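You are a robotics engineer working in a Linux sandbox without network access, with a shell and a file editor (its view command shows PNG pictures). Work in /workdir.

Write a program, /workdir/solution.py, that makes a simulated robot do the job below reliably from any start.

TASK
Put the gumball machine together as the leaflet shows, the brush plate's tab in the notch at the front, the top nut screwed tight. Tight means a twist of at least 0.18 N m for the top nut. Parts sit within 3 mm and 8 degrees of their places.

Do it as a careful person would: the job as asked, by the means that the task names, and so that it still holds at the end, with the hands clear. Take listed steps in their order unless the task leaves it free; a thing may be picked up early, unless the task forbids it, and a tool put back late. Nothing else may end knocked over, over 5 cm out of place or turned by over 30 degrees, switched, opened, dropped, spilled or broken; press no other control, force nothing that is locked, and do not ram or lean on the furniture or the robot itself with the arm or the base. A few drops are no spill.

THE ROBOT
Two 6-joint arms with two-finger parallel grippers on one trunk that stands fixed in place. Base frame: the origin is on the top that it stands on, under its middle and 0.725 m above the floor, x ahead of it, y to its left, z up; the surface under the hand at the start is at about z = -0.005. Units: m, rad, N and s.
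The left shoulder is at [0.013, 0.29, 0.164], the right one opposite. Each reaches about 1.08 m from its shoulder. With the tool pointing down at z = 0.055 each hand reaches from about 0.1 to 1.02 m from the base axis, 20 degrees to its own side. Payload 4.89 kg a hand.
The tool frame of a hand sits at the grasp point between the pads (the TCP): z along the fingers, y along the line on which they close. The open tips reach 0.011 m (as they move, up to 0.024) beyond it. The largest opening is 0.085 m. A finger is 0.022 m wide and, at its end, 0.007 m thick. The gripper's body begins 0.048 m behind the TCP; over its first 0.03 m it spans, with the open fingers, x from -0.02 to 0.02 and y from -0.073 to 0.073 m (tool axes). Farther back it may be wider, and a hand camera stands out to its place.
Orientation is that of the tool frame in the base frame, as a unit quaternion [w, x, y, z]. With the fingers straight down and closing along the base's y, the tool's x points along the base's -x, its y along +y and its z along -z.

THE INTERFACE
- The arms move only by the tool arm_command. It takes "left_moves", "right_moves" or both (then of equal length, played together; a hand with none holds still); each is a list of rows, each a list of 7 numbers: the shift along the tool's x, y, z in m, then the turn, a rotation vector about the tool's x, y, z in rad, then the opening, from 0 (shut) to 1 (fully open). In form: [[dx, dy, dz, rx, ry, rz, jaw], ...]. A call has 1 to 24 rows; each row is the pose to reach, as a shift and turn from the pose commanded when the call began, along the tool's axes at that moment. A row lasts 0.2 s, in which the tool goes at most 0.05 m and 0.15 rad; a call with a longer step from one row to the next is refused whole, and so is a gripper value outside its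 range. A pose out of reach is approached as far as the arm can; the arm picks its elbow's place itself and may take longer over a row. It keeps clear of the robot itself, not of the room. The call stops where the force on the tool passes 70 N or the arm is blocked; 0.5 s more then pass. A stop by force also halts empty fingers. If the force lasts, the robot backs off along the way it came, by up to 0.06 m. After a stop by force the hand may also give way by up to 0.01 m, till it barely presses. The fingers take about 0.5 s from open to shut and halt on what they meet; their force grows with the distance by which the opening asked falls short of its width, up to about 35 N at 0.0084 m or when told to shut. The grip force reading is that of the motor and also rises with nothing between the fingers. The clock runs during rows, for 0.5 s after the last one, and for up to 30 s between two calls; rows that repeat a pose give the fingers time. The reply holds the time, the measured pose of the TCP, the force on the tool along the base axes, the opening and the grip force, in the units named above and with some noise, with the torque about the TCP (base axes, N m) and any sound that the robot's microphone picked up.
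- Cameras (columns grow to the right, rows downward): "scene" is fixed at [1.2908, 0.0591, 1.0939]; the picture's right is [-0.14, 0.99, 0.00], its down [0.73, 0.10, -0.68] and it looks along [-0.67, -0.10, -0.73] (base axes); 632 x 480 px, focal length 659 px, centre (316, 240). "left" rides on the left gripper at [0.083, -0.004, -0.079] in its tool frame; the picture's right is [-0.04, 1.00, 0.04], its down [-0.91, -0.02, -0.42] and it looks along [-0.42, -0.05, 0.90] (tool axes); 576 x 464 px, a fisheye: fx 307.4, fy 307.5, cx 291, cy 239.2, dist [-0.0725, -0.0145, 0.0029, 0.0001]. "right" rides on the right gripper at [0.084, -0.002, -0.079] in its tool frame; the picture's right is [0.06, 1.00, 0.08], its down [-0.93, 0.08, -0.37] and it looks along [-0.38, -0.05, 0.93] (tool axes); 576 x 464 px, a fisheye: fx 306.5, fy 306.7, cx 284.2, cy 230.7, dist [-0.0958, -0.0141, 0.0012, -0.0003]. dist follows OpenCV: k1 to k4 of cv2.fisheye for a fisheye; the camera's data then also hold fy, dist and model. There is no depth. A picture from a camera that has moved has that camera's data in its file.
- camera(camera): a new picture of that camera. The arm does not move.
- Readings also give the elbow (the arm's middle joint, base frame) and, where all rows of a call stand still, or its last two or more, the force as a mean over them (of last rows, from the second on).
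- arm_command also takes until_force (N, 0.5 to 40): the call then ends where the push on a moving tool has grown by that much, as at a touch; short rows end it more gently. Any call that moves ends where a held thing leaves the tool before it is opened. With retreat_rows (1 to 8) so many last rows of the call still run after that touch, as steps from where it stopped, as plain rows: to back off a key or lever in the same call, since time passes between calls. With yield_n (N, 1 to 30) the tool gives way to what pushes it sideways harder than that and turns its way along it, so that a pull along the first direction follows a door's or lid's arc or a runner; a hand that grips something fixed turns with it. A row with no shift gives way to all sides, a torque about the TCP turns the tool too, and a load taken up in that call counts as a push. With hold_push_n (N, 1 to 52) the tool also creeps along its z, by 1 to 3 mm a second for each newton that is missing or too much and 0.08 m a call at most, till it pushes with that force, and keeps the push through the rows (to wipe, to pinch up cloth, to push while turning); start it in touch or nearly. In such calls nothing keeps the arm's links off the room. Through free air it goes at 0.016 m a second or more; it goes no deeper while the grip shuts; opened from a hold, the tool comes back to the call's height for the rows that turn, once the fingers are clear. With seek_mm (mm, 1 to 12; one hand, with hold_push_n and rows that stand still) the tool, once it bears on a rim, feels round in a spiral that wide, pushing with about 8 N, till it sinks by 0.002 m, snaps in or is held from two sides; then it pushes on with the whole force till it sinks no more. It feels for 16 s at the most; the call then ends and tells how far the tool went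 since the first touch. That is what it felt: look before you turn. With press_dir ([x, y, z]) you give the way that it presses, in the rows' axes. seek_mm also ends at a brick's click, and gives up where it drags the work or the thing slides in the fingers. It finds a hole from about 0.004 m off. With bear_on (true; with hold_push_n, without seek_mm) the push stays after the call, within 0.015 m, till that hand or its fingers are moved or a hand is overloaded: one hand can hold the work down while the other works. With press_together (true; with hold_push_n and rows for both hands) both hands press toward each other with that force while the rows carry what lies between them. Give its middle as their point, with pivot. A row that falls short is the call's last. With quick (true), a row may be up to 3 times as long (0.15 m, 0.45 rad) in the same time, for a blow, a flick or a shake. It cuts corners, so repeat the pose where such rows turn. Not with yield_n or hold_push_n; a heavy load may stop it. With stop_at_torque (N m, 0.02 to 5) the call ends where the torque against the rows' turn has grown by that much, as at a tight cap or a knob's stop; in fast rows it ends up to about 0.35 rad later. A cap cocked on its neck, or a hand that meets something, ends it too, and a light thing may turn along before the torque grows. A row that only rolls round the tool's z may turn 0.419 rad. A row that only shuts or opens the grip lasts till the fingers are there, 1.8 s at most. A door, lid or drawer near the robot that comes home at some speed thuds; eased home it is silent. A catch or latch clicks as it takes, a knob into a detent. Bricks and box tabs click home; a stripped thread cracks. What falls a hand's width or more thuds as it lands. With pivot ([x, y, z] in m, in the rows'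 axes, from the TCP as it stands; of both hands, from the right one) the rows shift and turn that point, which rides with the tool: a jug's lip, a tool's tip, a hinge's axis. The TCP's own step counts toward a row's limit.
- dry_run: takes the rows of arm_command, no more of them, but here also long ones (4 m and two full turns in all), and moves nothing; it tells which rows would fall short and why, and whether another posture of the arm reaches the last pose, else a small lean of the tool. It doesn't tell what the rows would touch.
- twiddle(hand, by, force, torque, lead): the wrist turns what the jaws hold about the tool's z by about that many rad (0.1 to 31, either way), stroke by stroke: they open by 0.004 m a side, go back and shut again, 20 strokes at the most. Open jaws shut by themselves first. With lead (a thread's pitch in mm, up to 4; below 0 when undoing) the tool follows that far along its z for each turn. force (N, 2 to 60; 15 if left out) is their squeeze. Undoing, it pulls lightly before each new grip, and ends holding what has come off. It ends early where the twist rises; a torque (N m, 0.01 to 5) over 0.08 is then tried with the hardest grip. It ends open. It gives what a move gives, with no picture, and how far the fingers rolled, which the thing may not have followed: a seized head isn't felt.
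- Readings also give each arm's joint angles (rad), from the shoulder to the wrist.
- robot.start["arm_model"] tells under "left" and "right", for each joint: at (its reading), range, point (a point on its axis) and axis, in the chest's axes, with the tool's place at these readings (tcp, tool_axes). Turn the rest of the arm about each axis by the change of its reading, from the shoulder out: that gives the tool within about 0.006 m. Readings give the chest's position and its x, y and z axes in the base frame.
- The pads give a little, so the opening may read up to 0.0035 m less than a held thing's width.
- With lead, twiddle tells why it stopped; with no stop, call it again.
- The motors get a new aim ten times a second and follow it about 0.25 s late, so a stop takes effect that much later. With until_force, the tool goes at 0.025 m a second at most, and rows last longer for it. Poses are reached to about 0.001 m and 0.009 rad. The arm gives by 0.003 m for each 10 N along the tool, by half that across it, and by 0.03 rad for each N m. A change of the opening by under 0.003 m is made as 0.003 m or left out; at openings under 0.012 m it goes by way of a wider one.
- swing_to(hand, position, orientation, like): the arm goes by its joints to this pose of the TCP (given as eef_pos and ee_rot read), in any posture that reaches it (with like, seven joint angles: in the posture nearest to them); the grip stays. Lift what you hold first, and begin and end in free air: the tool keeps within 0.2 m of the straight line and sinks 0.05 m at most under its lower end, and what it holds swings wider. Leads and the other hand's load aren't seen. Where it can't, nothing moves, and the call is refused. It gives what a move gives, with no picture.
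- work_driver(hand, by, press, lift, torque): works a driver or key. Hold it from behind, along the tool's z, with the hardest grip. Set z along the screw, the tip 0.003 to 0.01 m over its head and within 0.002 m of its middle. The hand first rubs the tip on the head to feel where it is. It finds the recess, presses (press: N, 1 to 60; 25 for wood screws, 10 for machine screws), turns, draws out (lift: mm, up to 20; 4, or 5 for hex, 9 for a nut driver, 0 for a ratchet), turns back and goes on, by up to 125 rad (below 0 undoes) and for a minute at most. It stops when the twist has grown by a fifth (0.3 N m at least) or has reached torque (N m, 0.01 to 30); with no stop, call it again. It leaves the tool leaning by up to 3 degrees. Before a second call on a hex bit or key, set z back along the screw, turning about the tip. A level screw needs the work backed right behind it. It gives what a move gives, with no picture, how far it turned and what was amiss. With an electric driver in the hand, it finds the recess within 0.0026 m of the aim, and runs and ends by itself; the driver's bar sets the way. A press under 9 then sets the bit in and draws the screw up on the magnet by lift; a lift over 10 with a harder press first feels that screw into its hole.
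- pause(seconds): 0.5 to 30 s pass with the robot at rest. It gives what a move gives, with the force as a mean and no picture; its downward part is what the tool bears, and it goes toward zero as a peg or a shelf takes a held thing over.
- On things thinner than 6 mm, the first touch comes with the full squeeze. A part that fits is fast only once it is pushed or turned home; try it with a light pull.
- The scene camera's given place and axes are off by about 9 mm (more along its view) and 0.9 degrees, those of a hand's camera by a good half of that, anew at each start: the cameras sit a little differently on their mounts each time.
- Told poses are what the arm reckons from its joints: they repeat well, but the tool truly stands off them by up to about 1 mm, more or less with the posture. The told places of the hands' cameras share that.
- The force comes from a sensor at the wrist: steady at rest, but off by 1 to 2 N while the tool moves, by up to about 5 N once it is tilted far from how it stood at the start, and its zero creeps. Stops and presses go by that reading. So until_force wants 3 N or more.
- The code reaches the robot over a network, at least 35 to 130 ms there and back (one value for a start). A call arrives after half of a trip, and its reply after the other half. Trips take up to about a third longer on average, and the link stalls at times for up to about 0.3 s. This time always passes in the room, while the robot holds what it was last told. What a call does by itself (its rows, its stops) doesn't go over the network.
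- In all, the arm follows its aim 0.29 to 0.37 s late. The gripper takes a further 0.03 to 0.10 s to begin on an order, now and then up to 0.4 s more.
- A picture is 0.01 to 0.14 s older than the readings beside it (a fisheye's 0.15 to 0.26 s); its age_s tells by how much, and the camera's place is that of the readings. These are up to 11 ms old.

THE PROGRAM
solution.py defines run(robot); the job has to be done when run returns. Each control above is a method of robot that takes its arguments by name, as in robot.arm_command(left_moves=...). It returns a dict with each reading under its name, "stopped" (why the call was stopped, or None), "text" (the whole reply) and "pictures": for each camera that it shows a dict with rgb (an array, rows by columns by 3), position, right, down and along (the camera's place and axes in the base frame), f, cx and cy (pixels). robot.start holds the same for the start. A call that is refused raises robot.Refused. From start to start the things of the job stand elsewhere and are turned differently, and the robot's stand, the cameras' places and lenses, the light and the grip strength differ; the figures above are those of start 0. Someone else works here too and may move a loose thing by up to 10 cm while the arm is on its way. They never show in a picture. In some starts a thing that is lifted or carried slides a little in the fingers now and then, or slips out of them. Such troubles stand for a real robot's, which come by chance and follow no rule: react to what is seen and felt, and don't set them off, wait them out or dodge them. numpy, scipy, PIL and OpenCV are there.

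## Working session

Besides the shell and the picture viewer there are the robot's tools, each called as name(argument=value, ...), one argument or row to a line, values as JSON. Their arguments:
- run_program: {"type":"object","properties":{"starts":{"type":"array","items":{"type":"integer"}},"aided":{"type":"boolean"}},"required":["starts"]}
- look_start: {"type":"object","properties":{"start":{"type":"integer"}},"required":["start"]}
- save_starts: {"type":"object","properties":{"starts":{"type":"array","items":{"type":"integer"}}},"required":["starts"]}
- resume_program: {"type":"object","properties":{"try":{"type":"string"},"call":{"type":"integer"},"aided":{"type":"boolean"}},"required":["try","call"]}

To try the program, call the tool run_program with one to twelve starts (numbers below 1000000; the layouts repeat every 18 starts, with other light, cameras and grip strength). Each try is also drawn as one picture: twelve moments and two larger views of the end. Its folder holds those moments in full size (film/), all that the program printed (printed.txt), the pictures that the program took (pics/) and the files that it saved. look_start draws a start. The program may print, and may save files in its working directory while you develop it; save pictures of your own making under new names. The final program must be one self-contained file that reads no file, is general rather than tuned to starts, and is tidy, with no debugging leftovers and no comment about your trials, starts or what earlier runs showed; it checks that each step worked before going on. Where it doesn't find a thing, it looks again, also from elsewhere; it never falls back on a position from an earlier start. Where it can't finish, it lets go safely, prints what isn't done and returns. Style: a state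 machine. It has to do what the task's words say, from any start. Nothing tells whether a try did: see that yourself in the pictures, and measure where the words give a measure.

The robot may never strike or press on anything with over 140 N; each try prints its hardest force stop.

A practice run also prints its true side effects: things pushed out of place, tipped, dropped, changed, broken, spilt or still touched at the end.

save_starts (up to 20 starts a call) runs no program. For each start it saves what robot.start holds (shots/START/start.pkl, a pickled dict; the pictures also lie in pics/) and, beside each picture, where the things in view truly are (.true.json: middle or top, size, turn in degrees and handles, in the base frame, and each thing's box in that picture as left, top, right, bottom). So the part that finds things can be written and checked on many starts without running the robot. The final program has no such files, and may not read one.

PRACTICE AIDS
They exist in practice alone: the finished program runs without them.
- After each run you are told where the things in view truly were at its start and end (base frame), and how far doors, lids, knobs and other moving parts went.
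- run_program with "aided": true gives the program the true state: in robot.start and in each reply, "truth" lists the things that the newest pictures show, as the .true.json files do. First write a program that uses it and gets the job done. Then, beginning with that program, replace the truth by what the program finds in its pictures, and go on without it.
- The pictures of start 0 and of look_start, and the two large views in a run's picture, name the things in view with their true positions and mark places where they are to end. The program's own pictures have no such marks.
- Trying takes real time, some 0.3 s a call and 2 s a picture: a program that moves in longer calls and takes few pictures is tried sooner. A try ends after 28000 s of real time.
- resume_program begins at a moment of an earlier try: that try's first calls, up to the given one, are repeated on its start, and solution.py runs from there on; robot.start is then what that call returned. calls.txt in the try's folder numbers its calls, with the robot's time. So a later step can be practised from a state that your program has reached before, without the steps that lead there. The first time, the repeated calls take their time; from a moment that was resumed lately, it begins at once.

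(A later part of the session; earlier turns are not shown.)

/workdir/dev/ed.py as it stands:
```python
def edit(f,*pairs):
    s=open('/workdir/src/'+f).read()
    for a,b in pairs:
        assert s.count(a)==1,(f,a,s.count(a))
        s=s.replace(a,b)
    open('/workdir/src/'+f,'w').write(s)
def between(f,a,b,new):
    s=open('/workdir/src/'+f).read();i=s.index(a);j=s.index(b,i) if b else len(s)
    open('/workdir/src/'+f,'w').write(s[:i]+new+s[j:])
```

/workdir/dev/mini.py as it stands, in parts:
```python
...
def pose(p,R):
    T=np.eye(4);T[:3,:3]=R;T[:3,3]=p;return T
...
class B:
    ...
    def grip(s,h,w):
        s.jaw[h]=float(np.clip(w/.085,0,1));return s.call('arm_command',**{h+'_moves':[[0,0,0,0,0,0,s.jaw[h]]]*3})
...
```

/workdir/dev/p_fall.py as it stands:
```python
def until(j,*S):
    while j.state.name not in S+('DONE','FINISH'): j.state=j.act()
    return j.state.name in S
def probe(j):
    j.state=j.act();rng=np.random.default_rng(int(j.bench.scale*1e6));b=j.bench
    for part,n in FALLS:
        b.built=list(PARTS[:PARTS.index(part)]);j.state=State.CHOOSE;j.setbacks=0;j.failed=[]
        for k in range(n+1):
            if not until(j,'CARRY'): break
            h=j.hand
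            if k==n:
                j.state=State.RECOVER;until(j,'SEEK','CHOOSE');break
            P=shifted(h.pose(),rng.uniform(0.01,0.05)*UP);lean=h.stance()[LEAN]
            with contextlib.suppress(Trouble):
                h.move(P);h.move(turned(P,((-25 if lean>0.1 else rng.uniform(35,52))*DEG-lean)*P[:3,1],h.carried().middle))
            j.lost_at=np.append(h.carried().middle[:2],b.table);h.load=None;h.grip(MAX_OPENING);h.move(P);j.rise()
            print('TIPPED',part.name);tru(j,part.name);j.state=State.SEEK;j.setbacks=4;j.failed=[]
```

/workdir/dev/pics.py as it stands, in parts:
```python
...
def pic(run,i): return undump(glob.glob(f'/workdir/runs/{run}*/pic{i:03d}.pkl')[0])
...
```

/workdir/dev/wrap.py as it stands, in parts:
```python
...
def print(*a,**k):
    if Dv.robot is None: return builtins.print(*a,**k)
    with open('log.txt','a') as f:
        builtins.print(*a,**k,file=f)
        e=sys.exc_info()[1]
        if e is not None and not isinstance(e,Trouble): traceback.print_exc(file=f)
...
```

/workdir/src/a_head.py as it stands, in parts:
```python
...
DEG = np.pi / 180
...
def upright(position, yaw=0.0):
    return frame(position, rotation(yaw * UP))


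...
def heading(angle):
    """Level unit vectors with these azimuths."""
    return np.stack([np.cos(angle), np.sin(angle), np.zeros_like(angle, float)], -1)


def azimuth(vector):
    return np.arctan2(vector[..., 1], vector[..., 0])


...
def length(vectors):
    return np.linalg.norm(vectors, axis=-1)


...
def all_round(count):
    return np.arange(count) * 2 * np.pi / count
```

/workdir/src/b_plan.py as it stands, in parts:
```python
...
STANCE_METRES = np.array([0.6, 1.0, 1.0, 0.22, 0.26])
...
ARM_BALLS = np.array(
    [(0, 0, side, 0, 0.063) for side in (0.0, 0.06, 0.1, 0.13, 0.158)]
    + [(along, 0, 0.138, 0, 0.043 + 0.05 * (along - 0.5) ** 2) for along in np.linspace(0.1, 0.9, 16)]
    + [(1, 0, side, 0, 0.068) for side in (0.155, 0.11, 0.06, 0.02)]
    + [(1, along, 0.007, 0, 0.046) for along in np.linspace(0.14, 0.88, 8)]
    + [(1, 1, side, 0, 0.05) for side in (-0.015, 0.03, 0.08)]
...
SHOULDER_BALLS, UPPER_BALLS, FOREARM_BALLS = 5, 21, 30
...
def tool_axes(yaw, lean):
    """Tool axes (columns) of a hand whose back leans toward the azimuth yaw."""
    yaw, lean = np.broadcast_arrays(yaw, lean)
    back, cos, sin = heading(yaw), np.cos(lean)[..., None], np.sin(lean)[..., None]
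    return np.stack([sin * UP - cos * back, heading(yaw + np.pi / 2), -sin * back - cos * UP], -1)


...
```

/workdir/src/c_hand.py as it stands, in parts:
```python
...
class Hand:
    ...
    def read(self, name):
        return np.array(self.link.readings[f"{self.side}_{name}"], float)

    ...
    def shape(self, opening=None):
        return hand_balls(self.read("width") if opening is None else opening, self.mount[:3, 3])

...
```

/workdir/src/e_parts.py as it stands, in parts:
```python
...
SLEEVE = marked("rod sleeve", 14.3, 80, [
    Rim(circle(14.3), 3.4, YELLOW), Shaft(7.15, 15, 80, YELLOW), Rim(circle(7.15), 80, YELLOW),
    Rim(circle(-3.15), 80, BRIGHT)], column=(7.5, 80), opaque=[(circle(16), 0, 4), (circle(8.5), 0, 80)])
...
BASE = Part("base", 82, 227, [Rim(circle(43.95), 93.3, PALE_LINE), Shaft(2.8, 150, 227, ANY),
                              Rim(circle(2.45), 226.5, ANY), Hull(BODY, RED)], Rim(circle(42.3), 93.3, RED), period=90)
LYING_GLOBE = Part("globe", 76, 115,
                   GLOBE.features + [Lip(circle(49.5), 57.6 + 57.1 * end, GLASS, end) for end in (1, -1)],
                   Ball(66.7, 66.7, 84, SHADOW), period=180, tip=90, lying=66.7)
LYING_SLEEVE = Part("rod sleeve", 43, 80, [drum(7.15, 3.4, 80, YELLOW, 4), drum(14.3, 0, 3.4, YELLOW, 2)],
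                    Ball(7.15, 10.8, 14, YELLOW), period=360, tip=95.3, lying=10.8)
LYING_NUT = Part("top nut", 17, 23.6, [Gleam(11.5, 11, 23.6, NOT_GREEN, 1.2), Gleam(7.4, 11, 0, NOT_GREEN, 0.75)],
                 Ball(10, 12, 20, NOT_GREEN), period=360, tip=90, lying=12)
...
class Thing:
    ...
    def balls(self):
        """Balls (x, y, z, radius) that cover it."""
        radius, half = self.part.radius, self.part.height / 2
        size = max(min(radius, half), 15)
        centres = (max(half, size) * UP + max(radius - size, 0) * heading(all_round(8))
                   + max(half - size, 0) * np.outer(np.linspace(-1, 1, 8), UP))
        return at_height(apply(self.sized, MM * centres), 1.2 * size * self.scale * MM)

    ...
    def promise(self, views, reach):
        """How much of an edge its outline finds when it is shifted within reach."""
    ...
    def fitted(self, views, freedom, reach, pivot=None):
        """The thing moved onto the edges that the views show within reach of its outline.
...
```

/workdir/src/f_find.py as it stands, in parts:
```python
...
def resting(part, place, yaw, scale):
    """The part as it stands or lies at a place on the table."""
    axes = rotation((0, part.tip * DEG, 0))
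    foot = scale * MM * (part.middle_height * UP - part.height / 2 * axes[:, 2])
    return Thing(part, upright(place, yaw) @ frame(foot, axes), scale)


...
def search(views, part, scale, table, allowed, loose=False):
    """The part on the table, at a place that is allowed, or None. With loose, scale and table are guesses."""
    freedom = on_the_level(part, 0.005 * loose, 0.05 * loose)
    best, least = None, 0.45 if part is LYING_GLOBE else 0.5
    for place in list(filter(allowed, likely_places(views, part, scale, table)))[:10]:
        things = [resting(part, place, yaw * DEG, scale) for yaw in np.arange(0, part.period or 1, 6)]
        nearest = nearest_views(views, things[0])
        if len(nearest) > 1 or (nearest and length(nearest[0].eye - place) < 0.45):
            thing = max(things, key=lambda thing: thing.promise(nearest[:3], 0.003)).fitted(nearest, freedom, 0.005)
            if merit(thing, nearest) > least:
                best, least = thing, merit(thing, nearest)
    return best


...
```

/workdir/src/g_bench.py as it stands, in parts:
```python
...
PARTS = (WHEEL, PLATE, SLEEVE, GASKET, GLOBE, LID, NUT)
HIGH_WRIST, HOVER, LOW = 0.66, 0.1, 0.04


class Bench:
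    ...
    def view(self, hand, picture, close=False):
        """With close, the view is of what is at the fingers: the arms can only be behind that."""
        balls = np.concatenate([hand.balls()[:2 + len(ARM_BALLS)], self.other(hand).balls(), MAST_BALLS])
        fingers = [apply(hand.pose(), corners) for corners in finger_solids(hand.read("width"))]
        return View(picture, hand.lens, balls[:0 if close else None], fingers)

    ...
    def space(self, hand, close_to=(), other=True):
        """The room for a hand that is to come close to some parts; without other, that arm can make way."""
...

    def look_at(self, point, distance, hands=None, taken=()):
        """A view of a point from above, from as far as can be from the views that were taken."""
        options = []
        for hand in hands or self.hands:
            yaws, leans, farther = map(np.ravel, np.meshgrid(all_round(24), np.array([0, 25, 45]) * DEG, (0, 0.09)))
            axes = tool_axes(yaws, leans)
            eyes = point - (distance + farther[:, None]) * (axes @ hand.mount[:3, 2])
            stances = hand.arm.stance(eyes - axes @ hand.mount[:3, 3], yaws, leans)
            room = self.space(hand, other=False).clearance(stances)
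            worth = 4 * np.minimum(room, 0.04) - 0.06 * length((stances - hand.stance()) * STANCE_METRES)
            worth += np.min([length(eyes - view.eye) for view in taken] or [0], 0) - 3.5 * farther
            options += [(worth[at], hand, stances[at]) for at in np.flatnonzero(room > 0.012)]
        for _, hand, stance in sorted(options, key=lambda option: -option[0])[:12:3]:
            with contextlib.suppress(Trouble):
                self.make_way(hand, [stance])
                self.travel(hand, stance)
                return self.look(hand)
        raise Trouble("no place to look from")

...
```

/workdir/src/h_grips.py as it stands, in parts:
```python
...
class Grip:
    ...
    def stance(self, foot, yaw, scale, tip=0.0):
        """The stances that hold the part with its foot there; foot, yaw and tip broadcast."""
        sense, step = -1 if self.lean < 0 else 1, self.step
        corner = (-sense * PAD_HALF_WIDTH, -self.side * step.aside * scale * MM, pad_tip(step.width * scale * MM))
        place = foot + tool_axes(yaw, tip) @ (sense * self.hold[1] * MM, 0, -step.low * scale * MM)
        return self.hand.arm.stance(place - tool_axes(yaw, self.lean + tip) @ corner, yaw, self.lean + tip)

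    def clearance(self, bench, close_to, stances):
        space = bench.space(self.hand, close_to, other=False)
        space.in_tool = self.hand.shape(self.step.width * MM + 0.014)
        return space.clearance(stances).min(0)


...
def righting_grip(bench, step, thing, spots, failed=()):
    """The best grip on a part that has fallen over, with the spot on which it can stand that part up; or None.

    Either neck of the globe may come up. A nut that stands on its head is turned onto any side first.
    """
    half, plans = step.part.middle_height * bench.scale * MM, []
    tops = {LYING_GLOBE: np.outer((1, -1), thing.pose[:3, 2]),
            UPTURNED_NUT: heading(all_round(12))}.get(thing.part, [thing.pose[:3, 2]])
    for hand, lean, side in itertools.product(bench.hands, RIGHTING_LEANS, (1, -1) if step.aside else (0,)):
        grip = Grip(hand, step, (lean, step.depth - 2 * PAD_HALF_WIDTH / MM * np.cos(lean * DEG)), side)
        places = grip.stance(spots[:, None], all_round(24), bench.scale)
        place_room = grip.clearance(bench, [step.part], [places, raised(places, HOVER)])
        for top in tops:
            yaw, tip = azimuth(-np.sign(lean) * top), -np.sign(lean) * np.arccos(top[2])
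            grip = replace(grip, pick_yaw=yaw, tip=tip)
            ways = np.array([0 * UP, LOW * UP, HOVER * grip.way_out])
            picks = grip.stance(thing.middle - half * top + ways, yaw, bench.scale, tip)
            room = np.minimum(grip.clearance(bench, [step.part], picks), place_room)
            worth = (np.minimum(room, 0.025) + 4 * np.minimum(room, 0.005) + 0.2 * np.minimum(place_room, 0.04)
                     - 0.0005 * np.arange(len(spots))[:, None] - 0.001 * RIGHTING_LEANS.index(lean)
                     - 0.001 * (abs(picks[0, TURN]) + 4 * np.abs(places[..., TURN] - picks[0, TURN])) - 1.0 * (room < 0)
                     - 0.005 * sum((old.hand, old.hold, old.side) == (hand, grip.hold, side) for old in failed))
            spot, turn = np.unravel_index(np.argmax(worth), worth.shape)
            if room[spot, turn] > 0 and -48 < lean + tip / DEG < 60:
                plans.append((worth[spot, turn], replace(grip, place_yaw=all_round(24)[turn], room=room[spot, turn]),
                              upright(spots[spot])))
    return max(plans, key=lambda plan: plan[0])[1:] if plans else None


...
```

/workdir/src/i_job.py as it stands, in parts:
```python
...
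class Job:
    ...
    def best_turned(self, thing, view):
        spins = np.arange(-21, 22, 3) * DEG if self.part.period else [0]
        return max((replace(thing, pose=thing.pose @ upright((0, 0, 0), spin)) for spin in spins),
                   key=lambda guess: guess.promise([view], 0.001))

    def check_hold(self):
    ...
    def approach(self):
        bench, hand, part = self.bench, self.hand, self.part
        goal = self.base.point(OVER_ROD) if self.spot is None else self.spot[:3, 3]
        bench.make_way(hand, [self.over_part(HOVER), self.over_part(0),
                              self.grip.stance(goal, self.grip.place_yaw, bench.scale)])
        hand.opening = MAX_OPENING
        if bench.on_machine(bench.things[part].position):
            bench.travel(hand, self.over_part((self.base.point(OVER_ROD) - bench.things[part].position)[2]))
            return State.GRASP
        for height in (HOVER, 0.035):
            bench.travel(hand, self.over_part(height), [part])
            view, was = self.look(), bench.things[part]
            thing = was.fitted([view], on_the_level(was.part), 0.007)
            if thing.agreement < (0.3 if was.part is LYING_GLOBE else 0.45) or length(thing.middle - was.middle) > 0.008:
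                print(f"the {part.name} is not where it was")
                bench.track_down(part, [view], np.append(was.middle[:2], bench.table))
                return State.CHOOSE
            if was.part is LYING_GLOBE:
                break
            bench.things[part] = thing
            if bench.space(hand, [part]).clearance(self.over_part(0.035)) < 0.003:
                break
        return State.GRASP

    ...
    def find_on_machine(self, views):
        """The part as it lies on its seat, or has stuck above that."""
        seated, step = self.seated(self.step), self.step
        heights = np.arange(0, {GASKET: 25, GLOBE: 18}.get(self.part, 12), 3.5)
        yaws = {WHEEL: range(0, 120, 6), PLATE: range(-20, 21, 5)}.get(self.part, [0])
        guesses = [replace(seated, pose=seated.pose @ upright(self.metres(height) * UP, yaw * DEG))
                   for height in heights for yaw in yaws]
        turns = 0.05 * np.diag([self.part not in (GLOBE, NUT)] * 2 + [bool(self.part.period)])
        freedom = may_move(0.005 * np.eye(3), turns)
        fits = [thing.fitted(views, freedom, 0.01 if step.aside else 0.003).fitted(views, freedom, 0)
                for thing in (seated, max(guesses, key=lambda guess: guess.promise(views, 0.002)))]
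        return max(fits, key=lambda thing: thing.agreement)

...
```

View /tmp/v.png

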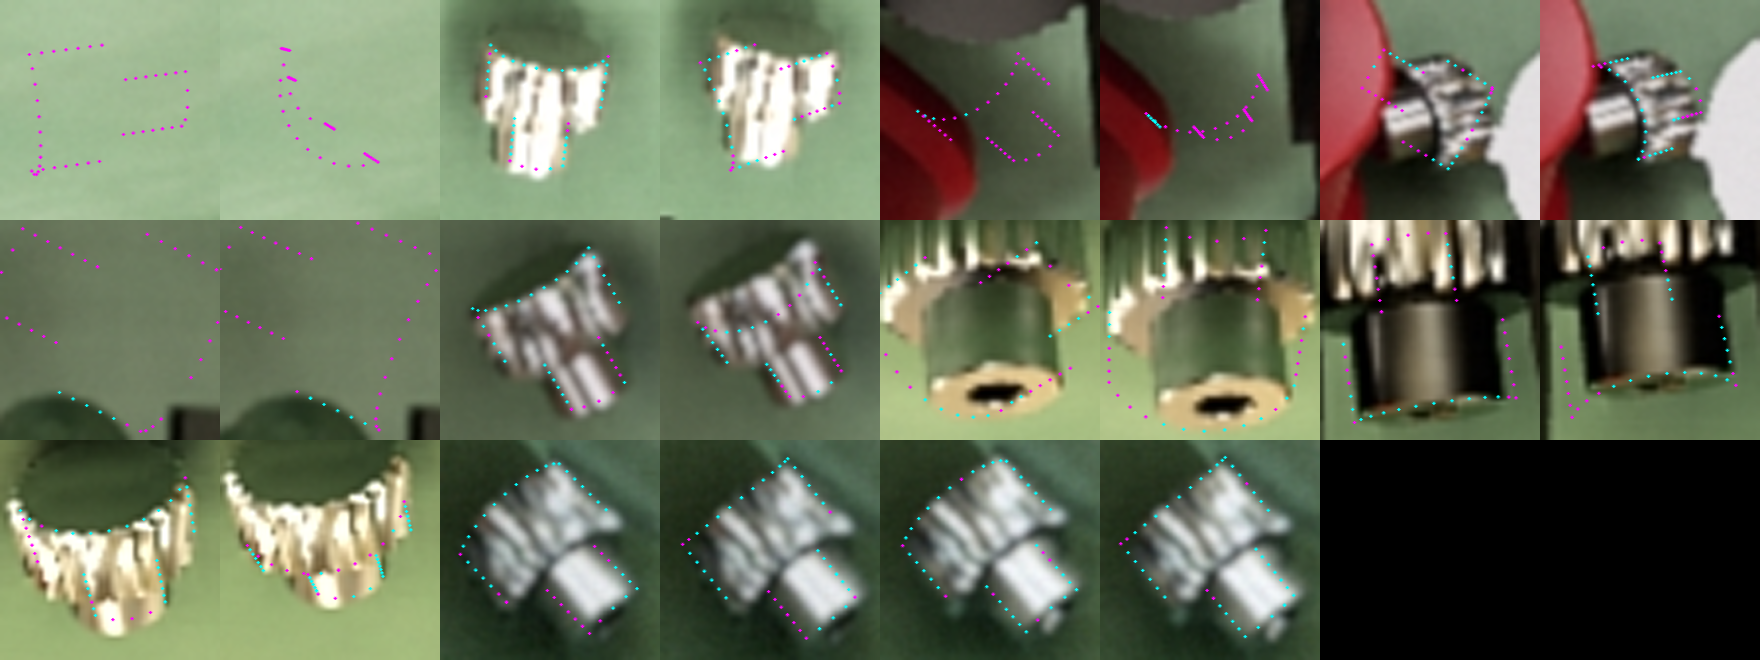

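```bash
cd /workdir; cp -r src bak/src_043; python - <<'E'
exec(open('dev/ed.py').read())
edit('g_bench.py',
('''HIGH_WRIST, HOVER, LOW = 0.66, 0.1, 0.04
''','''HIGH_WRIST, HOVER, LOW = 0.66, 0.1, 0.04
WORK_RADIUS, TALLEST = 0.5, 0.29        # farther from the base, things so tall may stand unseen
'''),
('''    def look_at(self, point, distance, hands=None, taken=()):
''','''    def over_unknown(self, hand, stances):
        """How far the hand keeps from what may stand outside of the work area."""
        centres, radii = (array[..., FOREARM_BALLS:] for array in hand.arm.balls(stances, hand.shape()))
        return 0

    def look_at(self, point, distance, hands=None, taken=()):
'''))
between('g_bench.py','    def over_unknown','        for _, hand, stance in sorted','''    def room_to_unknown(self, hand, stances):
        """How far the hand keeps from whatever stands outside of the work area."""
        centres, radii = hand.arm.balls(stances, hand.shape())
        room = centres[..., 2] - self.table - TALLEST
        if BASE in self.things:
            room = np.maximum(room, WORK_RADIUS - length((centres - self.things[BASE].position)[..., :2]))
        return (room - radii)[:, len(ARM_BALLS):].min(1)

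    def look_at(self, point, distance, taken=()):
        """A view of a point from above, from as far as can be from the views that were taken."""
        yaws, leans, farther = map(np.ravel, np.meshgrid(all_round(24), np.array([0, 25, 45]) * DEG, (0, 0.09, 0.22)))
        axes, options = tool_axes(yaws, leans), []
        for hand in self.hands:
            eyes = point - (distance + farther[:, None]) * (axes @ hand.mount[:3, 2])
            stances = hand.arm.stance(eyes - axes @ hand.mount[:3, 3], yaws, leans)
            room = np.minimum(self.space(hand, other=False).clearance(stances),
                              self.room_to_unknown(hand, stances) + 0.02)
            worth = 4 * np.minimum(room, 0.04) - 0.06 * length((stances - hand.stance()) * STANCE_METRES)
            worth += np.min([length(eyes - view.eye) for view in taken] or [0], 0) - 3.5 * farther
            options += [(worth[at], hand, stances[at]) for at in np.flatnonzero(room > 0.012)]
''')
edit('g_bench.py',('WORK_RADIUS, TALLEST = 0.5, 0.29 ','WORK_RADIUS, TALLEST = 0.53, 0.28'),('''np.minimum(self.space(hand, other=False).clearance(stances),
                              self.room_to_unknown(hand, stances) + 0.02)''','np.minimum(self.space(hand, other=False).clearance(stances), self.room_to_unknown(hand, stances))'))
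edit('f_find.py',('''            thing = max(things, key=lambda thing: thing.promise(nearest[:3], 0.003)).fitted(nearest, freedom, 0.005)
''','''            thing = likeliest(things, nearest[:3], 0.003)
            if part is LYING_SLEEVE:        # its votes leave open where along its length it lies, and which way round
                yaws = azimuth(thing.pose[:3, 2]) + all_round(2)
                thing = likeliest([resting(part, place + slide * heading(yaw), yaw, scale)
                                   for yaw in yaws for slide in np.linspace(-0.03, 0.03, 13)], nearest[:3], 0.003)
            thing = thing.fitted(nearest, freedom, 0.005)
'''))
open('src/e_parts.py','a').write('''

def likeliest(guesses, views, reach):
    return max(guesses, key=lambda guess: guess.promise(views, reach))
''')
edit('i_job.py',('''        return max((replace(thing, pose=thing.pose @ upright((0, 0, 0), spin)) for spin in spins),
                   key=lambda guess: guess.promise([view], 0.001))
''','''        return likeliest([replace(thing, pose=thing.pose @ upright((0, 0, 0), spin)) for spin in spins], [view], 0.001)
'''),('max(guesses, key=lambda guess: guess.promise(views, 0.002))','likeliest(guesses, views, 0.002)'),
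('''            if thing.agreement < (0.3 if was.part is LYING_GLOBE else 0.45) or length(thing.middle - was.middle) > 0.008:
''','''            vague = was.part in (LYING_GLOBE, LYING_NUT)        # one view can't better what two have told of these
            if thing.agreement < (0.3 if vague else 0.45) or length(thing.middle - was.middle) > 0.008:
'''),('''            if was.part is LYING_GLOBE:
                break''','''            if vague:
                break'''))
edit('h_grips.py',('''                     - 0.005 * sum((old.hand, old.hold, old.side) == (hand, grip.hold, side) for old in failed))''',
'''                     - sum(0.015 + 0.004 * ((old.hold, old.side) == (grip.hold, side))
                           for old in failed if old.hand is hand and old.tip))'''))
E
grep -n "look_at(" src/*.py dev/p_fall.py; awk 'length>120{print FILENAME": "FNR}' src/*.py; tail -c 300 src/e_parts.py; python - <<'E'
import sys; sys.argv=['x']
exec(open('/workdir/dev/pics.py').read())
for run,i in (('043_start133',41),('043_start135',36),('043_start135',55),('043_start146',19),('043_start146',38)):
    P=[pic(run,i),pic(run,i+1)];V=[p['view'] for p in P];t=P[0]['things'][SLEEVE];s,tb=P[0]['scale'],P[0]['table']
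    f=search(V,LYING_SLEEVE,s,tb,lambda p:length((p-t.middle)[:2])<.06);print(f and (f.agreement,f.middle-t.middle))
E
dev/build.sh ""; cat dev/brief.sh; df -h . | tail -1
```

```text
src/g_bench.py:105:    def look_at(self, point, distance, taken=()):
src/g_bench.py:196:                views.append(self.look_at(spots.pop(0), 0.36 if {BASE, GLOBE}.isdisjoint(missing) else 0.46))
src/g_bench.py:213:        first = self.look_at(point, distance)
src/g_bench.py:214:        return [first, self.look_at(point, distance, taken=[first])]
src/g_bench.py:254:            views.append(self.look_at(self.things[BASE].point(70), 0.34, taken=views))
ay[strength > 2] for array in (edges.points, found, normals))))
            values = least_squares(misses, values, length(freedom), tolerance, 2)
        return moved(values).judged(views)


def likeliest(guesses, views, reach):
    return max(guesses, key=lambda guess: guess.promise(views, reach))
(np.float64(0.836052452156649), array([0.0014, 0.0001, 0.    ]))
(np.float64(0.7600181957901684), array([ 0.0004, -0.0005,  0.    ]))
(np.float64(0.7709276317308524), array([0.0005, 0.0002, 0.    ]))
(np.float64(0.7893017218416621), array([-0.0005, -0.001 ,  0.    ]))
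(np.float64(0.6993383537955671), array([-0.0004,  0.0007,  0.    ]))
#!/bin/bash
# troubles of runs
for d in /workdir/runs/$1*; do echo "== $d"; grep -n -E '^[A-Z_]+:|^the |^not |SLID|  ! |Traceback|Error' $d/log.txt | cut -c1-150 | head -${2:-25}; done
/dev/vda        252G  6.4G   75G   8% /
```

run_program(
  starts=[150,151,152,153,154,155,156,157,158,159,160,161],
  aided=true,
)

```text
start 150: the program ran to its end; ended at 944 s after 450 calls; force stops 0; side effects: none; picture: runs/044_start150/film.png
truly, at the start (base frame, m): candy wheel middle [0.766, -0.24, 0.008], turned 168.0 degrees; brush plate middle [0.643, 0.028, 0.003], turned -16.0 degrees; rod sleeve middle [0.777, -0.092, 0.034], turned 170.0 degrees; gasket middle [0.573, -0.559, -0.002], turned 88.0 degrees; globe middle [0.666, 0.158, 0.052], turned -12.0 degrees; gumball machine lid middle [0.606, -0.377, 0.01], turned 14.0 degrees; top nut middle [0.443, -0.095, 0.006], turned 174.0 degrees; gumball machine base middle [0.623, -0.177, 0.108], turned 103.0 degrees; thumb nut middle [0.512, 0.372, 0.008], turned -56.0 degrees; leaflet middle [0.291, -0.401, 0.123], turned 91.0 degrees; thumb nut middle [0.523, 0.438, 0.008], turned 44.0 degrees; scrap tray middle [0.664, 0.387, 0.006], turned 75.0 degrees
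truly, at the end (base frame, m): candy wheel middle [0.617, -0.179, 0.078], turned -17.0 degrees; brush plate middle [0.633, -0.175, 0.085], turned 104.0 degrees; rod sleeve middle [0.617, -0.178, 0.133], turned 172.0 degrees; gasket middle [0.618, -0.178, 0.069], turned 108.0 degrees; globe middle [0.617, -0.178, 0.13], turned -33.0 degrees; gumball machine lid middle [0.617, -0.179, 0.196], turned 51.0 degrees; top nut middle [0.617, -0.178, 0.223], turned -147.0 degrees; leaflet middle [0.291, -0.401, 0.123], turned 91.0 degrees

start 151: the program ran to its end; ended at 1199 s after 573 calls; force stops 0; side effects: none; picture: runs/044_start151/film.png
truly, at the start (base frame, m): candy wheel middle [0.471, 0.114, 0.008], turned -160.0 degrees; brush plate middle [0.107, 0.06, 0.003], turned -89.0 degrees; rod sleeve middle [0.38, -0.009, 0.034], turned -150.0 degrees; gasket middle [-0.02, -0.168, -0.002], turned -37.0 degrees; globe middle [0.569, 0.221, 0.051], turned -57.0 degrees; gumball machine lid middle [0.207, 0.298, 0.01], turned 108.0 degrees; top nut middle [0.388, 0.221, 0.006], turned -72.0 degrees; thumb nut middle [0.528, 0.587, 0.008], turned -75.0 degrees; scrap tray middle [0.639, 0.536, 0.007], turned 38.0 degrees; thumb nut middle [0.573, 0.626, 0.008], turned -80.0 degrees; thumb nut middle [0.631, 0.674, 0.008], turned -95.0 degrees
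truly, at the end (base frame, m): candy wheel middle [0.269, 0.091, 0.078], turned -144.0 degrees; brush plate middle [0.284, 0.094, 0.084], turned 102.0 degrees; rod sleeve middle [0.269, 0.092, 0.132], turned -132.0 degrees; gasket middle [0.27, 0.092, 0.068], turned -45.0 degrees; globe middle [0.269, 0.093, 0.128], turned -51.0 degrees; gumball machine lid middle [0.27, 0.092, 0.194], turned 93.0 degrees; top nut middle [0.269, 0.092, 0.221], turned -168.0 degrees

start 152: the program ran to its end; ended at 808 s after 333 calls; force stops 0; side effects: none; picture: runs/044_start152/film.png
truly, at the start (base frame, m): candy wheel middle [0.16, 0.651, 0.004], turned -121.0 degrees; brush plate middle [0.198, 0.315, -0.001], turned -176.0 degrees; rod sleeve middle [0.257, 0.852, 0.031], turned -130.0 degrees; gasket middle [0.159, 0.846, -0.006], turned -106.0 degrees; globe middle [0.158, 0.148, 0.049], turned -172.0 degrees; gumball machine lid middle [0.34, 0.686, 0.006], turned 154.0 degrees; top nut middle [0.342, 0.241, 0.002], turned 68.0 degrees; leaflet middle [0.568, 0.791, 0.122], turned -104.0 degrees; thumb nut middle [0.404, -0.049, 0.004], turned 157.0 degrees; thumb nut middle [0.415, -0.099, 0.004], turned -180.0 degrees; thumb nut middle [0.406, -0.164, 0.004], turned 179.0 degrees; scrap tray middle [0.241, -0.058, 0.004], turned -83.0 degrees; leaflet middle [0.593, -0.246, 0.122], turned -91.0 degrees; gumball machine base middle [0.258, 0.476, 0.107], turned -112.0 degrees; clamp plate middle [0.404, -0.273, -0.002], turned -91.0 degrees
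truly, at the end (base frame, m): candy wheel middle [0.267, 0.483, 0.077], turned -112.0 degrees; brush plate middle [0.253, 0.49, 0.083], turned -114.0 degrees; rod sleeve middle [0.267, 0.484, 0.133], turned -154.0 degrees; gasket middle [0.268, 0.484, 0.067], turned -114.0 degrees; globe middle [0.267, 0.484, 0.129], turned -83.0 degrees; gumball machine lid middle [0.267, 0.484, 0.198], turned 137.0 degrees; top nut middle [0.267, 0.483, 0.226], turned -57.0 degrees; gumball machine base middle [0.261, 0.486, 0.107], turned -114.0 degrees

start 153: the program ran to its end; ended at 661 s after 225 calls; force stops 0; side effects: none; picture: runs/044_start153/film.png
truly, at the start (base frame, m): candy wheel middle [0.321, -0.019, 0.006], turned -38.0 degrees; brush plate middle [0.539, -0.081, 0.0], turned 128.0 degrees; rod sleeve middle [0.531, -0.504, 0.035], turned 107.0 degrees; gasket middle [0.701, -0.483, -0.005], turned 106.0 degrees; globe middle [0.203, 0.046, 0.054], turned 154.0 degrees; gumball machine lid middle [0.552, -0.335, 0.008], turned -60.0 degrees; top nut middle [0.26, -0.27, 0.004], turned 37.0 degrees; leaflet middle [0.394, -0.552, 0.118], turned 133.0 degrees; gumball machine base middle [0.408, -0.214, 0.115], turned 140.0 degrees
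truly, at the end (base frame, m):

start 154: the program ran to its end; ended at 1168 s after 528 calls; force stops 0; side effects: none; picture: runs/044_start154/film.png
truly, at the start (base frame, m): candy wheel middle [0.824, -0.325, 0.015], turned -128.0 degrees; brush plate middle [0.696, 0.003, 0.009], turned -176.0 degrees; rod sleeve middle [0.416, -0.477, 0.045], turned -154.0 degrees; gasket middle [0.637, -0.533, 0.004], turned -130.0 degrees; globe middle [0.738, 0.166, 0.065], turned 2.0 degrees; gumball machine lid middle [0.581, -0.351, 0.017], turned -46.0 degrees; top nut middle [0.466, 0.051, 0.013], turned -118.0 degrees; leaflet middle [0.274, -0.419, 0.135], turned 86.0 degrees; gumball machine base middle [0.623, -0.164, 0.129], turned 32.0 degrees; thumb nut middle [0.502, 0.376, 0.013], turned -6.0 degrees
truly, at the end (base frame, m): candy wheel middle [0.62, -0.158, 0.096], turned -88.0 degrees; brush plate middle [0.63, -0.172, 0.103], turned 33.0 degrees; rod sleeve middle [0.62, -0.158, 0.158], turned -109.0 degrees; gasket middle [0.619, -0.159, 0.084], turned -120.0 degrees; globe middle [0.62, -0.158, 0.154], turned -12.0 degrees; gumball machine lid middle [0.62, -0.158, 0.23], turned -1.0 degrees; top nut middle [0.62, -0.158, 0.261], turned 143.0 degrees; leaflet middle [0.274, -0.419, 0.135], turned 86.0 degrees

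start 155: the program ran to its end; ended at 970 s after 399 calls; force stops 0; side effects: none; picture: runs/044_start155/film.png
truly, at the start (base frame, m): candy wheel middle [0.785, -0.389, 0.013], turned 82.0 degrees; brush plate middle [0.716, -0.132, 0.007], turned 140.0 degrees; rod sleeve middle [0.678, -0.449, 0.041], turned -48.0 degrees; gasket middle [0.583, -0.579, 0.002], turned -88.0 degrees; globe middle [0.623, 0.093, 0.06], turned 6.0 degrees; gumball machine lid middle [0.539, -0.447, 0.015], turned 3.0 degrees; top nut middle [0.619, -0.14, 0.011], turned 78.0 degrees; gumball machine base middle [0.598, -0.25, 0.121], turned 89.0 degrees; thumb nut middle [0.502, 0.285, 0.012], turned 11.0 degrees; scrap tray middle [0.679, 0.296, 0.011], turned 81.0 degrees; leaflet middle [0.288, -0.438, 0.133], turned 94.0 degrees; thumb nut middle [0.493, 0.355, 0.012], turned 18.0 degrees
truly, at the end (base frame, m): candy wheel middle [0.592, -0.25, 0.089], turned -31.0 degrees; brush plate middle [0.608, -0.249, 0.096], turned 89.0 degrees; rod sleeve middle [0.592, -0.25, 0.149], turned -68.0 degrees; gasket middle [0.593, -0.25, 0.079], turned -66.0 degrees; globe middle [0.592, -0.251, 0.145], turned -33.0 degrees; gumball machine lid middle [0.592, -0.25, 0.217], turned 24.0 degrees; top nut middle [0.592, -0.25, 0.247], turned -104.0 degrees; leaflet middle [0.288, -0.438, 0.133], turned 94.0 degrees; gumball machine base middle [0.598, -0.25, 0.121], turned 89.0 degrees

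start 156: the program ran to its end; ended at 988 s after 373 calls; force stops 0; side effects: none; picture: runs/044_start156/film.png
truly, at the start (base frame, m): candy wheel middle [0.253, 0.481, 0.013], turned 106.0 degrees; brush plate middle [0.22, 0.115, 0.008], turned -93.0 degrees; rod sleeve middle [0.36, 0.407, 0.04], turned 86.0 degrees; gasket middle [0.245, 0.655, 0.003], turned -143.0 degrees; globe middle [0.198, -0.024, 0.057], turned 178.0 degrees; gumball machine lid middle [0.42, 0.256, 0.015], turned 175.0 degrees; top nut middle [0.319, 0.195, 0.011], turned -151.0 degrees; leaflet middle [0.562, 0.599, 0.141], turned -85.0 degrees; gumball machine base middle [0.274, 0.303, 0.114], turned -79.0 degrees; thumb nut middle [0.41, -0.24, 0.012], turned 148.0 degrees; thumb nut middle [0.43, -0.293, 0.012], turned -171.0 degrees
truly, at the end (base frame, m): candy wheel middle [0.281, 0.303, 0.085], turned 41.0 degrees; brush plate middle [0.266, 0.301, 0.091], turned -81.0 degrees; rod sleeve middle [0.28, 0.303, 0.14], turned 69.0 degrees; gasket middle [0.28, 0.304, 0.075], turned 148.0 degrees; globe middle [0.28, 0.302, 0.137], turned -114.0 degrees; gumball machine lid middle [0.281, 0.303, 0.204], turned -178.0 degrees; top nut middle [0.28, 0.304, 0.231], turned 92.0 degrees; gumball machine base middle [0.274, 0.302, 0.114], turned -80.0 degrees

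start 157: the program ran to its end; ended at 1695 s after 701 calls; force stops 0; side effects: none; picture: runs/044_start157/film.png
truly, at the start (base frame, m): candy wheel middle [0.84, -0.054, 0.011], turned -133.0 degrees; brush plate middle [0.806, 0.057, 0.006], turned -89.0 degrees; rod sleeve middle [0.821, -0.338, 0.037], turned 127.0 degrees; gasket middle [0.727, -0.433, 0.001], turned 24.0 degrees; globe middle [0.634, 0.244, 0.055], turned 49.0 degrees; gumball machine lid middle [0.613, -0.285, 0.013], turned -1.0 degrees; top nut middle [0.642, 0.066, 0.009], turned 135.0 degrees; leaflet middle [0.403, -0.401, 0.132], turned 92.0 degrees; gumball machine base middle [0.653, -0.078, 0.111], turned 82.0 degrees; thumb nut middle [0.438, 0.446, 0.011], turned 8.0 degrees; thumb nut middle [0.449, 0.501, 0.011], turned -36.0 degrees; scrap tray middle [0.653, 0.456, 0.009], turned 71.0 degrees
truly, at the end (base frame, m): candy wheel middle [0.647, -0.077, 0.082], turned -38.0 degrees; brush plate middle [0.662, -0.079, 0.088], turned 84.0 degrees; rod sleeve middle [0.647, -0.076, 0.136], turned 148.0 degrees; gasket middle [0.648, -0.077, 0.072], turned 52.0 degrees; globe middle [0.646, -0.077, 0.133], turned 26.0 degrees; gumball machine lid middle [0.647, -0.077, 0.2], turned 22.0 degrees; top nut middle [0.647, -0.077, 0.227], turned 179.0 degrees; leaflet middle [0.403, -0.401, 0.132], turned 92.0 degrees

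start 158: the program ran to its end; ended at 879 s after 353 calls; force stops 0; side effects: none; picture: runs/044_start158/film.png
truly, at the start (base frame, m): candy wheel middle [0.132, -0.277, 0.008], turned 150.0 degrees; brush plate middle [0.231, -0.104, 0.002], turned 4.0 degrees; rod sleeve middle [0.258, -0.392, 0.037], turned 134.0 degrees; gasket middle [0.413, -0.405, -0.003], turned 110.0 degrees; globe middle [0.175, 0.106, 0.056], turned 54.0 degrees; gumball machine lid middle [0.565, -0.251, 0.01], turned -44.0 degrees; top nut middle [0.149, -0.125, 0.006], turned 37.0 degrees; leaflet middle [0.272, -0.649, 0.132], turned 132.0 degrees; gumball machine base middle [0.321, -0.209, 0.118], turned 130.0 degrees
truly, at the end (base frame, m): candy wheel middle [0.317, -0.213, 0.085], turned 9.0 degrees; brush plate middle [0.33, -0.202, 0.092], turned 129.0 degrees; rod sleeve middle [0.317, -0.213, 0.145], turned 179.0 degrees; gasket middle [0.316, -0.213, 0.074], turned 140.0 degrees; globe middle [0.316, -0.213, 0.142], turned 0.0 degrees; gumball machine lid middle [0.317, -0.213, 0.215], turned -37.0 degrees; top nut middle [0.316, -0.213, 0.245], turned -157.0 degrees

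start 159: the program ran to its end; ended at 1020 s after 425 calls; force stops 0; side effects: none; picture: runs/044_start159/film.png
truly, at the start (base frame, m): candy wheel middle [0.435, 0.321, 0.011], turned -13.0 degrees; brush plate middle [0.187, 0.288, 0.005], turned -14.0 degrees; rod sleeve middle [0.295, 0.557, 0.04], turned 67.0 degrees; gasket middle [0.397, 0.773, 0.0], turned -30.0 degrees; globe middle [0.282, 0.103, 0.059], turned -64.0 degrees; gumball machine lid middle [0.451, 0.548, 0.013], turned 163.0 degrees; top nut middle [0.424, 0.236, 0.009], turned 136.0 degrees; thumb nut middle [0.417, -0.15, 0.009], turned -151.0 degrees; scrap tray middle [0.279, -0.144, 0.008], turned -100.0 degrees; thumb nut middle [0.398, -0.195, 0.009], turned -155.0 degrees
truly, at the end (base frame, m): candy wheel middle [0.314, 0.412, 0.089], turned 127.0 degrees; brush plate middle [0.298, 0.42, 0.096], turned -116.0 degrees; rod sleeve middle [0.314, 0.412, 0.149], turned 36.0 degrees; gasket middle [0.313, 0.413, 0.078], turned -52.0 degrees; globe middle [0.314, 0.412, 0.146], turned -3.0 degrees; gumball machine lid middle [0.313, 0.413, 0.219], turned 151.0 degrees; top nut middle [0.313, 0.413, 0.249], turned 98.0 degrees; gumball machine base middle [0.307, 0.416, 0.121], turned -115.0 degrees; scrap tray middle [0.279, -0.144, 0.008], turned -100.0 degrees

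start 160: the program ran to its end; ended at 876 s after 403 calls; force stops 0; side effects: none; picture: runs/044_start160/film.png
truly, at the start (base frame, m): candy wheel middle [0.376, -0.098, 0.009], turned -7.0 degrees; brush plate middle [0.398, 0.164, 0.004], turned 96.0 degrees; rod sleeve middle [0.367, -0.206, 0.035], turned 161.0 degrees; gasket middle [0.037, -0.227, 0.0], turned -45.0 degrees; globe middle [0.446, 0.365, 0.052], turned 10.0 degrees; gumball machine lid middle [0.136, -0.067, 0.011], turned -130.0 degrees; top nut middle [0.294, 0.284, 0.008], turned -19.0 degrees; scrap tray middle [0.608, 0.502, 0.009], turned 51.0 degrees; thumb nut middle [0.492, 0.564, 0.009], turned -38.0 degrees; thumb nut middle [0.533, 0.607, 0.009], turned -83.0 degrees; thumb nut middle [0.571, 0.662, 0.009], turned -35.0 degrees; gumball machine base middle [0.275, 0.063, 0.108], turned 24.0 degrees
truly, at the end (base frame, m): candy wheel middle [0.272, 0.067, 0.079], turned 25.0 degrees; brush plate middle [0.279, 0.053, 0.085], turned 25.0 degrees; rod sleeve middle [0.273, 0.066, 0.132], turned -159.0 degrees; gasket middle [0.273, 0.067, 0.069], turned -62.0 degrees; globe middle [0.273, 0.066, 0.129], turned 1.0 degrees; gumball machine lid middle [0.273, 0.067, 0.194], turned -113.0 degrees; top nut middle [0.272, 0.067, 0.221], turned -47.0 degrees; gumball machine base middle [0.275, 0.061, 0.108], turned 25.0 degrees

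start 161: the program ran to its end; ended at 912 s after 399 calls; force stops 0; side effects: none; picture: runs/044_start161/film.png
truly, at the start (base frame, m): candy wheel middle [0.595, -0.124, 0.01], turned 39.0 degrees; brush plate middle [0.726, -0.482, 0.005], turned 22.0 degrees; rod sleeve middle [0.789, -0.344, 0.037], turned -48.0 degrees; gasket middle [0.581, -0.643, 0.0], turned 141.0 degrees; globe middle [0.738, 0.021, 0.055], turned 100.0 degrees; gumball machine lid middle [0.563, -0.411, 0.012], turned -4.0 degrees; top nut middle [0.47, -0.192, 0.008], turned 87.0 degrees; leaflet middle [0.3, -0.435, 0.121], turned 93.0 degrees; thumb nut middle [0.509, 0.271, 0.01], turned -10.0 degrees; gumball machine base middle [0.616, -0.273, 0.112], turned 140.0 degrees; thumb nut middle [0.507, 0.326, 0.01], turned -59.0 degrees; scrap tray middle [0.698, 0.272, 0.008], turned 81.0 degrees; thumb nut middle [0.526, 0.388, 0.01], turned 21.0 degrees
truly, at the end (base frame, m): candy wheel middle [0.613, -0.277, 0.082], turned 19.0 degrees; brush plate middle [0.622, -0.265, 0.088], turned 140.0 degrees; rod sleeve middle [0.613, -0.277, 0.138], turned -49.0 degrees; gasket middle [0.613, -0.278, 0.072], turned 175.0 degrees; globe middle [0.613, -0.278, 0.134], turned 79.0 degrees; gumball machine lid middle [0.613, -0.278, 0.201], turned 39.0 degrees; top nut middle [0.612, -0.278, 0.229], turned 99.0 degrees; leaflet middle [0.3, -0.435, 0.121], turned 93.0 degrees; gumball machine base middle [0.616, -0.273, 0.112], turned 140.0 degrees
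```

```bash
cd /workdir; dev/brief.sh 044 22
```

```text
== /workdir/runs/044_start150
45:    SLID pic 32 agree 0.73 free 0.78 slide [0.3 0.4 0.1] turn [ 2.5  0.  -4.8] true-est [0. 0. 1.] tall +0 yaw -2
61:    SLID pic 38 agree 0.62 free 0.71 slide [-1.1 -0.2 -1.6] turn [ 7.   0.  -4.7] true-est [-1. -2. -1.] tall +0 yaw 0
165:    SLID pic 89 agree 0.69 free 0.74 slide [-1.6 -0.   1.9] turn [0.3 1.3 0.2] true-est [ 0. -0. -0.] tall +3
188:    SLID pic 101 agree 0.65 free 0.82 slide [1.9 0.1 0. ] turn [0. 0. 0.] true-est [ 2. -1. -2.] tall +0
219:LOWER: the top nut does not go down to its seat
222:    SLID pic 103 agree 0.45 free 0.65 slide [2.1 0.1 0. ] turn [ 0. -0. -0.] true-est [ 4. -1. -4.] tall -1
226:    SLID pic 107 agree 0.77 free 0.76 slide [-1.9 -0.3  2. ] turn [-1.5  2.5 -0.2] true-est [ 1. -1. -1.] tall +0
246:the gumball machine is put together
== /workdir/runs/044_start151
33:    SLID pic 27 agree 0.66 free 0.61 slide [ 0.  -0.4  0.1] turn [-14.5   0.    9.9] true-est [ 0. -5.  0.] tall +0 yaw 14
65:INSPECT: the brush plate does not show in its place
77:GRASP: the brush plate does not show in the fingers
81:    SLID pic 40 agree 0.45 free 0.57 slide [ 0.2 -0.   0.3] turn [-17.4   3.1  12.7] true-est [ 1. -3.  1.] tall +16 yaw 13
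174:    SLID pic 83 agree 0.75 free 0.62 slide [ 1.3 -1.7 -1.3] turn [-1.7 -0.2 -1.5] true-est [-2.  0.  0.] tall +9
223:    SLID pic 108 agree 0.71 free 0.80 slide [ 0.5 -0.1 -1.2] turn [-1.  -7.   0.1] true-est [-1. -1. -0.] tall -0
245:LOWER: the top nut does not go down to its seat
248:    SLID pic 113 agree 0.69 free 0.72 slide [ 2.8 -0.2 -2.6] turn [-1.7  8.7 -0.3] true-est [ 0.  1. -3.] tall +3
282:LOWER: the top nut does not go down to its seat
323:the gumball machine is put together
== /workdir/runs/044_start152
114:    SLID pic 64 agree 0.67 free 0.62 slide [ 1.1 -1.  -1.2] turn [-1.4 -0.3 -1.2] true-est [ 0. -1.  1.] tall +7
181:the gumball machine is put together
== /workdir/runs/044_start153
12:    ! 47 heard: thud
13:    ! 47 stopped in row 8 (right hand): the held thing left the tool; the commanded pose is now the measured one
14:CARRY: the candy wheel slipped out of the fingers
35:SEEK: not found: candy wheel
56:SEEK: not found: candy wheel
77:SEEK: not found: candy wheel
98:SEEK: not found: candy wheel
100:not fitted: candy wheel, brush plate, rod sleeve, gasket, globe, lid, top nut
== /workdir/runs/044_start154
24:    ! 66 stopped in row 11 (left hand): the held thing left the tool; the commanded pose is now the measured one
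25:CARRY: the candy wheel slipped out of the fingers
43:    SLID pic 30 agree 1.00 free 1.00 slide [-0.6  0.2 -0.9] turn [-4.3  0.   2.9] true-est [ 1.  1. -0.] tall +1 yaw 0
45:    SLID pic 33 agree 0.94 free 0.91 slide [-0.3 -0.1 -0.4] turn [-5.8  0.   3.9] true-est [-0.  0.  0.] tall +1 yaw -0
64:    SLID pic 41 agree 0.59 free 0.67 slide [0.1 0.  0. ] turn [-1.7  0.   6.4] true-est [-1.  0. -0.] tall +2 yaw 2
67:    SLID pic 42 agree 0.68 free 0.67 slide [-0.2  0.3 -0.1] turn [ 0.8 -0.  -2.9] true-est [ 1.  0. -0.] tall +1 yaw 0
80:    SLID pic 47 agree 0.71 free 0.74 slide [-2.9 -0.1  4.9] turn [-6.   0.7  3.1] true-est [-1.  0.  2.] tall +4 yaw 0
82:    SLID pic 50 agree 0.60 free 0.63 slide [-4.6 -0.4  1.4] turn [ 0.2  0.4 -0.4] true-est [-0.  0.  2.] tall +2 yaw -0
129:    SLID pic 71 agree 0.84 free 0.85 slide [-3.3 -0.1  1.3] turn [-0.6 -0.2 -0.5] true-est [-0. -1.  0.] tall +6
204:    SLID pic 107 agree 0.63 free 0.64 slide [-2.3  0.3 10.8] turn [-2.6  6.2 -0. ] true-est [-8. -2.  7.] tall +2
206:    SLID pic 110 agree 0.64 free 0.65 slide [-5.9  0.3  2.6] turn [-1.1  6.8  0.2] true-est [-17.  -4.   7.] tall +5
209:LOWER: the top nut does not show in the fingers
212:    SLID pic 112 agree 0.32 free 0.45 slide [-1.5  0.1 -2.2] turn [-1.5 -0.1  0.3] true-est [-18.  -5.   3.] tall +9
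214:    SLID pic 115 agree 0.42 free 0.54 slide [-1.2  0.9 11.9] turn [ 0.2 -1.3 -0.1] true-est [-21.  -6.  14.] tall +9
219:LOWER: the top nut met nothing at its seat
241:    ! 430 heard: thud
242:    ! 430 stopped in row 6 (right hand): the held thing left the tool; the commanded pose is now the measured one
243:CARRY: the top nut slipped out of the fingers
259:    ! 454 stopped in row 4 (left hand): the held thing left the tool; the commanded pose is now the measured one
260:SET_DOWN: the top nut slipped out of the fingers
302:the gumball machine is put together
== /workdir/runs/044_start155
219:the gumball machine is put together
== /workdir/runs/044_start156
115:    SLID pic 64 agree 0.75 free 0.76 slide [ 0.8  1.  -1.4] turn [ 1.4 -0.4  1.2] true-est [ 1. -1.  1.] tall +8
196:    ! 359 stopped: it turns too hard, or the strokes slip, at about 0.23 N m
206:the gumball machine is put together
== /workdir/runs/044_start157
9:    ! 43 stopped in row 1 (left hand): the held thing left the tool; the commanded pose is now the measured one
10:GRASP: the candy wheel slipped out of the fingers
54:LOWER: the candy wheel does not go down to its seat
72:    SLID pic 41 agree 1.00 free 1.00 slide [-28.8   0.3  23.6] turn [ 2.  -0.2 -1.5] true-est [ 1. -1.  2.] tall +3 yaw -0
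73:GRASP: the candy wheel has slid in the fingers
75:    ! 168 stopped in row 1 (left hand): the held thing left the tool; the commanded pose is now the measured one
76:RECOVER: the candy wheel slipped out of the fingers
94:    ! 208 stopped in row 3 (right hand): the held thing left the tool; the commanded pose is now the measured one
95:GRASP: the candy wheel slipped out of the fingers
188:    SLID pic 97 agree 0.65 free 0.73 slide [-3.5 -0.2  2.2] turn [ 0.6 -0.9  0.8] true-est [-0. -2.  2.] tall +3
208:PRESS: the gasket does not go home
221:PRESS: the left arm fell short
234:PRESS: the left arm fell short
246:PRESS: the left arm fell short
274:    SLID pic 117 agree 0.53 free 0.53 slide [ 3.1  0.1 -3.7] turn [-3.8 -0.1 -3.4] true-est [0. 0. 1.] tall +11
338:the gumball machine is put together
== /workdir/runs/044_start158
13:    SLID pic 17 agree 0.93 free 0.94 slide [-2.1  0.7 -1.5] turn [-6.3  1.8  4. ] true-est [-1. -0.  0.] tall +4 yaw 0
117:    SLID pic 65 agree 0.48 free 0.47 slide [-7.  -0.4  7.3] turn [ 0.8 -0.   0.8] true-est [-1. -0.  2.] tall +3
121:    SLID pic 69 agree 0.50 free 0.49 slide [-4.1  0.1  1.1] turn [2.3 4.7 2.4] true-est [-2. -0.  1.] tall +10
157:the top nut is not where it was
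190:the gumball machine is put together
== /workdir/runs/044_start159
182:    SLID pic 98 agree 0.41 free 0.65 slide [-5.6  0.4  5.9] turn [-3.4  1.  -0. ] true-est [-3.  0.  4.] tall -0
183:GRASP: the top nut has slid in the fingers
187:    SLID pic 99 agree 0.43 free 0.59 slide [-1.9  0.1  0.7] turn [-0.7 -1.2 -0.1] true-est [-6.  1.  5.] tall +1
233:the gumball machine is put together
== /workdir/runs/044_start160
114:the globe is not where it was
195:LOWER: the top nut does not go down to its seat
216:    ! 392 stopped: it turns too hard, or the strokes slip, at about 0.26 N m
218:    ! 394 stopped: it turns too hard, or the strokes slip, at about 0.26 N m
225:the gumball machine is put together
== /workdir/runs/044_start161
99:    SLID pic 58 agree 0.73 free 0.81 slide [ 1.5 -0.2  2.1] turn [ 0. -0. -0.] true-est [ 0. -0. -1.] tall +4
125:    SLID pic 69 agree 0.72 free 0.71 slide [ 0.5 -1.1 -1.6] turn [-1.3 -0.4 -1.2] true-est [ 0. -1. -0.] tall +6
147:    ! 280 stopped in row 3 (right hand): the held thing left the tool; the commanded pose is now the measured one
148:GRASP: the lid slipped out of the fingers
219:the gumball machine is put together
```

```bash
cd /workdir; sed -n 1,22p runs/044_start153/log.txt | cut -c1-200; python dev/pics.py 044_start153 17 18 19 20 21 22
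```

```text
[call 0 t 0 real 1] 0 SURVEY
[call 31 t 82 real 134] 0 CHOOSE
    grip right (56, 6) 0 yaws 366 305 room 34 
[call 31 t 82 real 135] 0 APPROACH
    fit candy wheel pic 13 agree 1.00 seen 1.00 shift [-0.7 -0.   0. ] yaw -0.1 true-est [-0.  1. -0.] tall +0 yaw 1
    fit candy wheel pic 14 agree 0.99 seen 0.96 shift [ 0.1 -0.2  0. ] yaw -0.0 true-est [-0.  1. -0.] tall +0 yaw 1
[call 36 t 96 real 146] 0 GRASP
    fit candy wheel pic 15 agree 0.96 seen 0.59 shift [-0.  -0.3  0. ] yaw 0.3 true-est [-0.  1. -0.] tall +0 yaw 0
    hold pic 16 agree 0.93 free 0.94 slide [0.2 0.1 0.3] turn [ 0. -0. -0.] true-est [ 0.  1. -0.] tall +0 yaw 0
[call 44 t 106 real 156] 0 CARRY
    route [[0.32, -0.02, 0.03, 0.11], [0.32, -0.02, 0.03, 0.11], [0.34, -0.07, 0.03, -0.43], [0.34, -0.07, 0.27, -0.43], [0.4, -0.22, 0.27, -0.97]]
    ! 47 heard: thud
    ! 47 stopped in row 8 (right hand): the held thing left the tool; the commanded pose is now the measured one
CARRY: the candy wheel slipped out of the fingers
[call 47 t 116 real 167] 0 RECOVER
[call 51 t 121 real 171] 0 SEEK
    fit base pic 18 agree 0.88 seen 2.00 shift [-0.  -0.1  0. ] yaw 0.0 
    find candy wheel pic 18 False
    find candy wheel pic 18 False
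    find candy wheel pic 19 False
    find candy wheel pic 20 False
    find candy wheel pic 21 False
```

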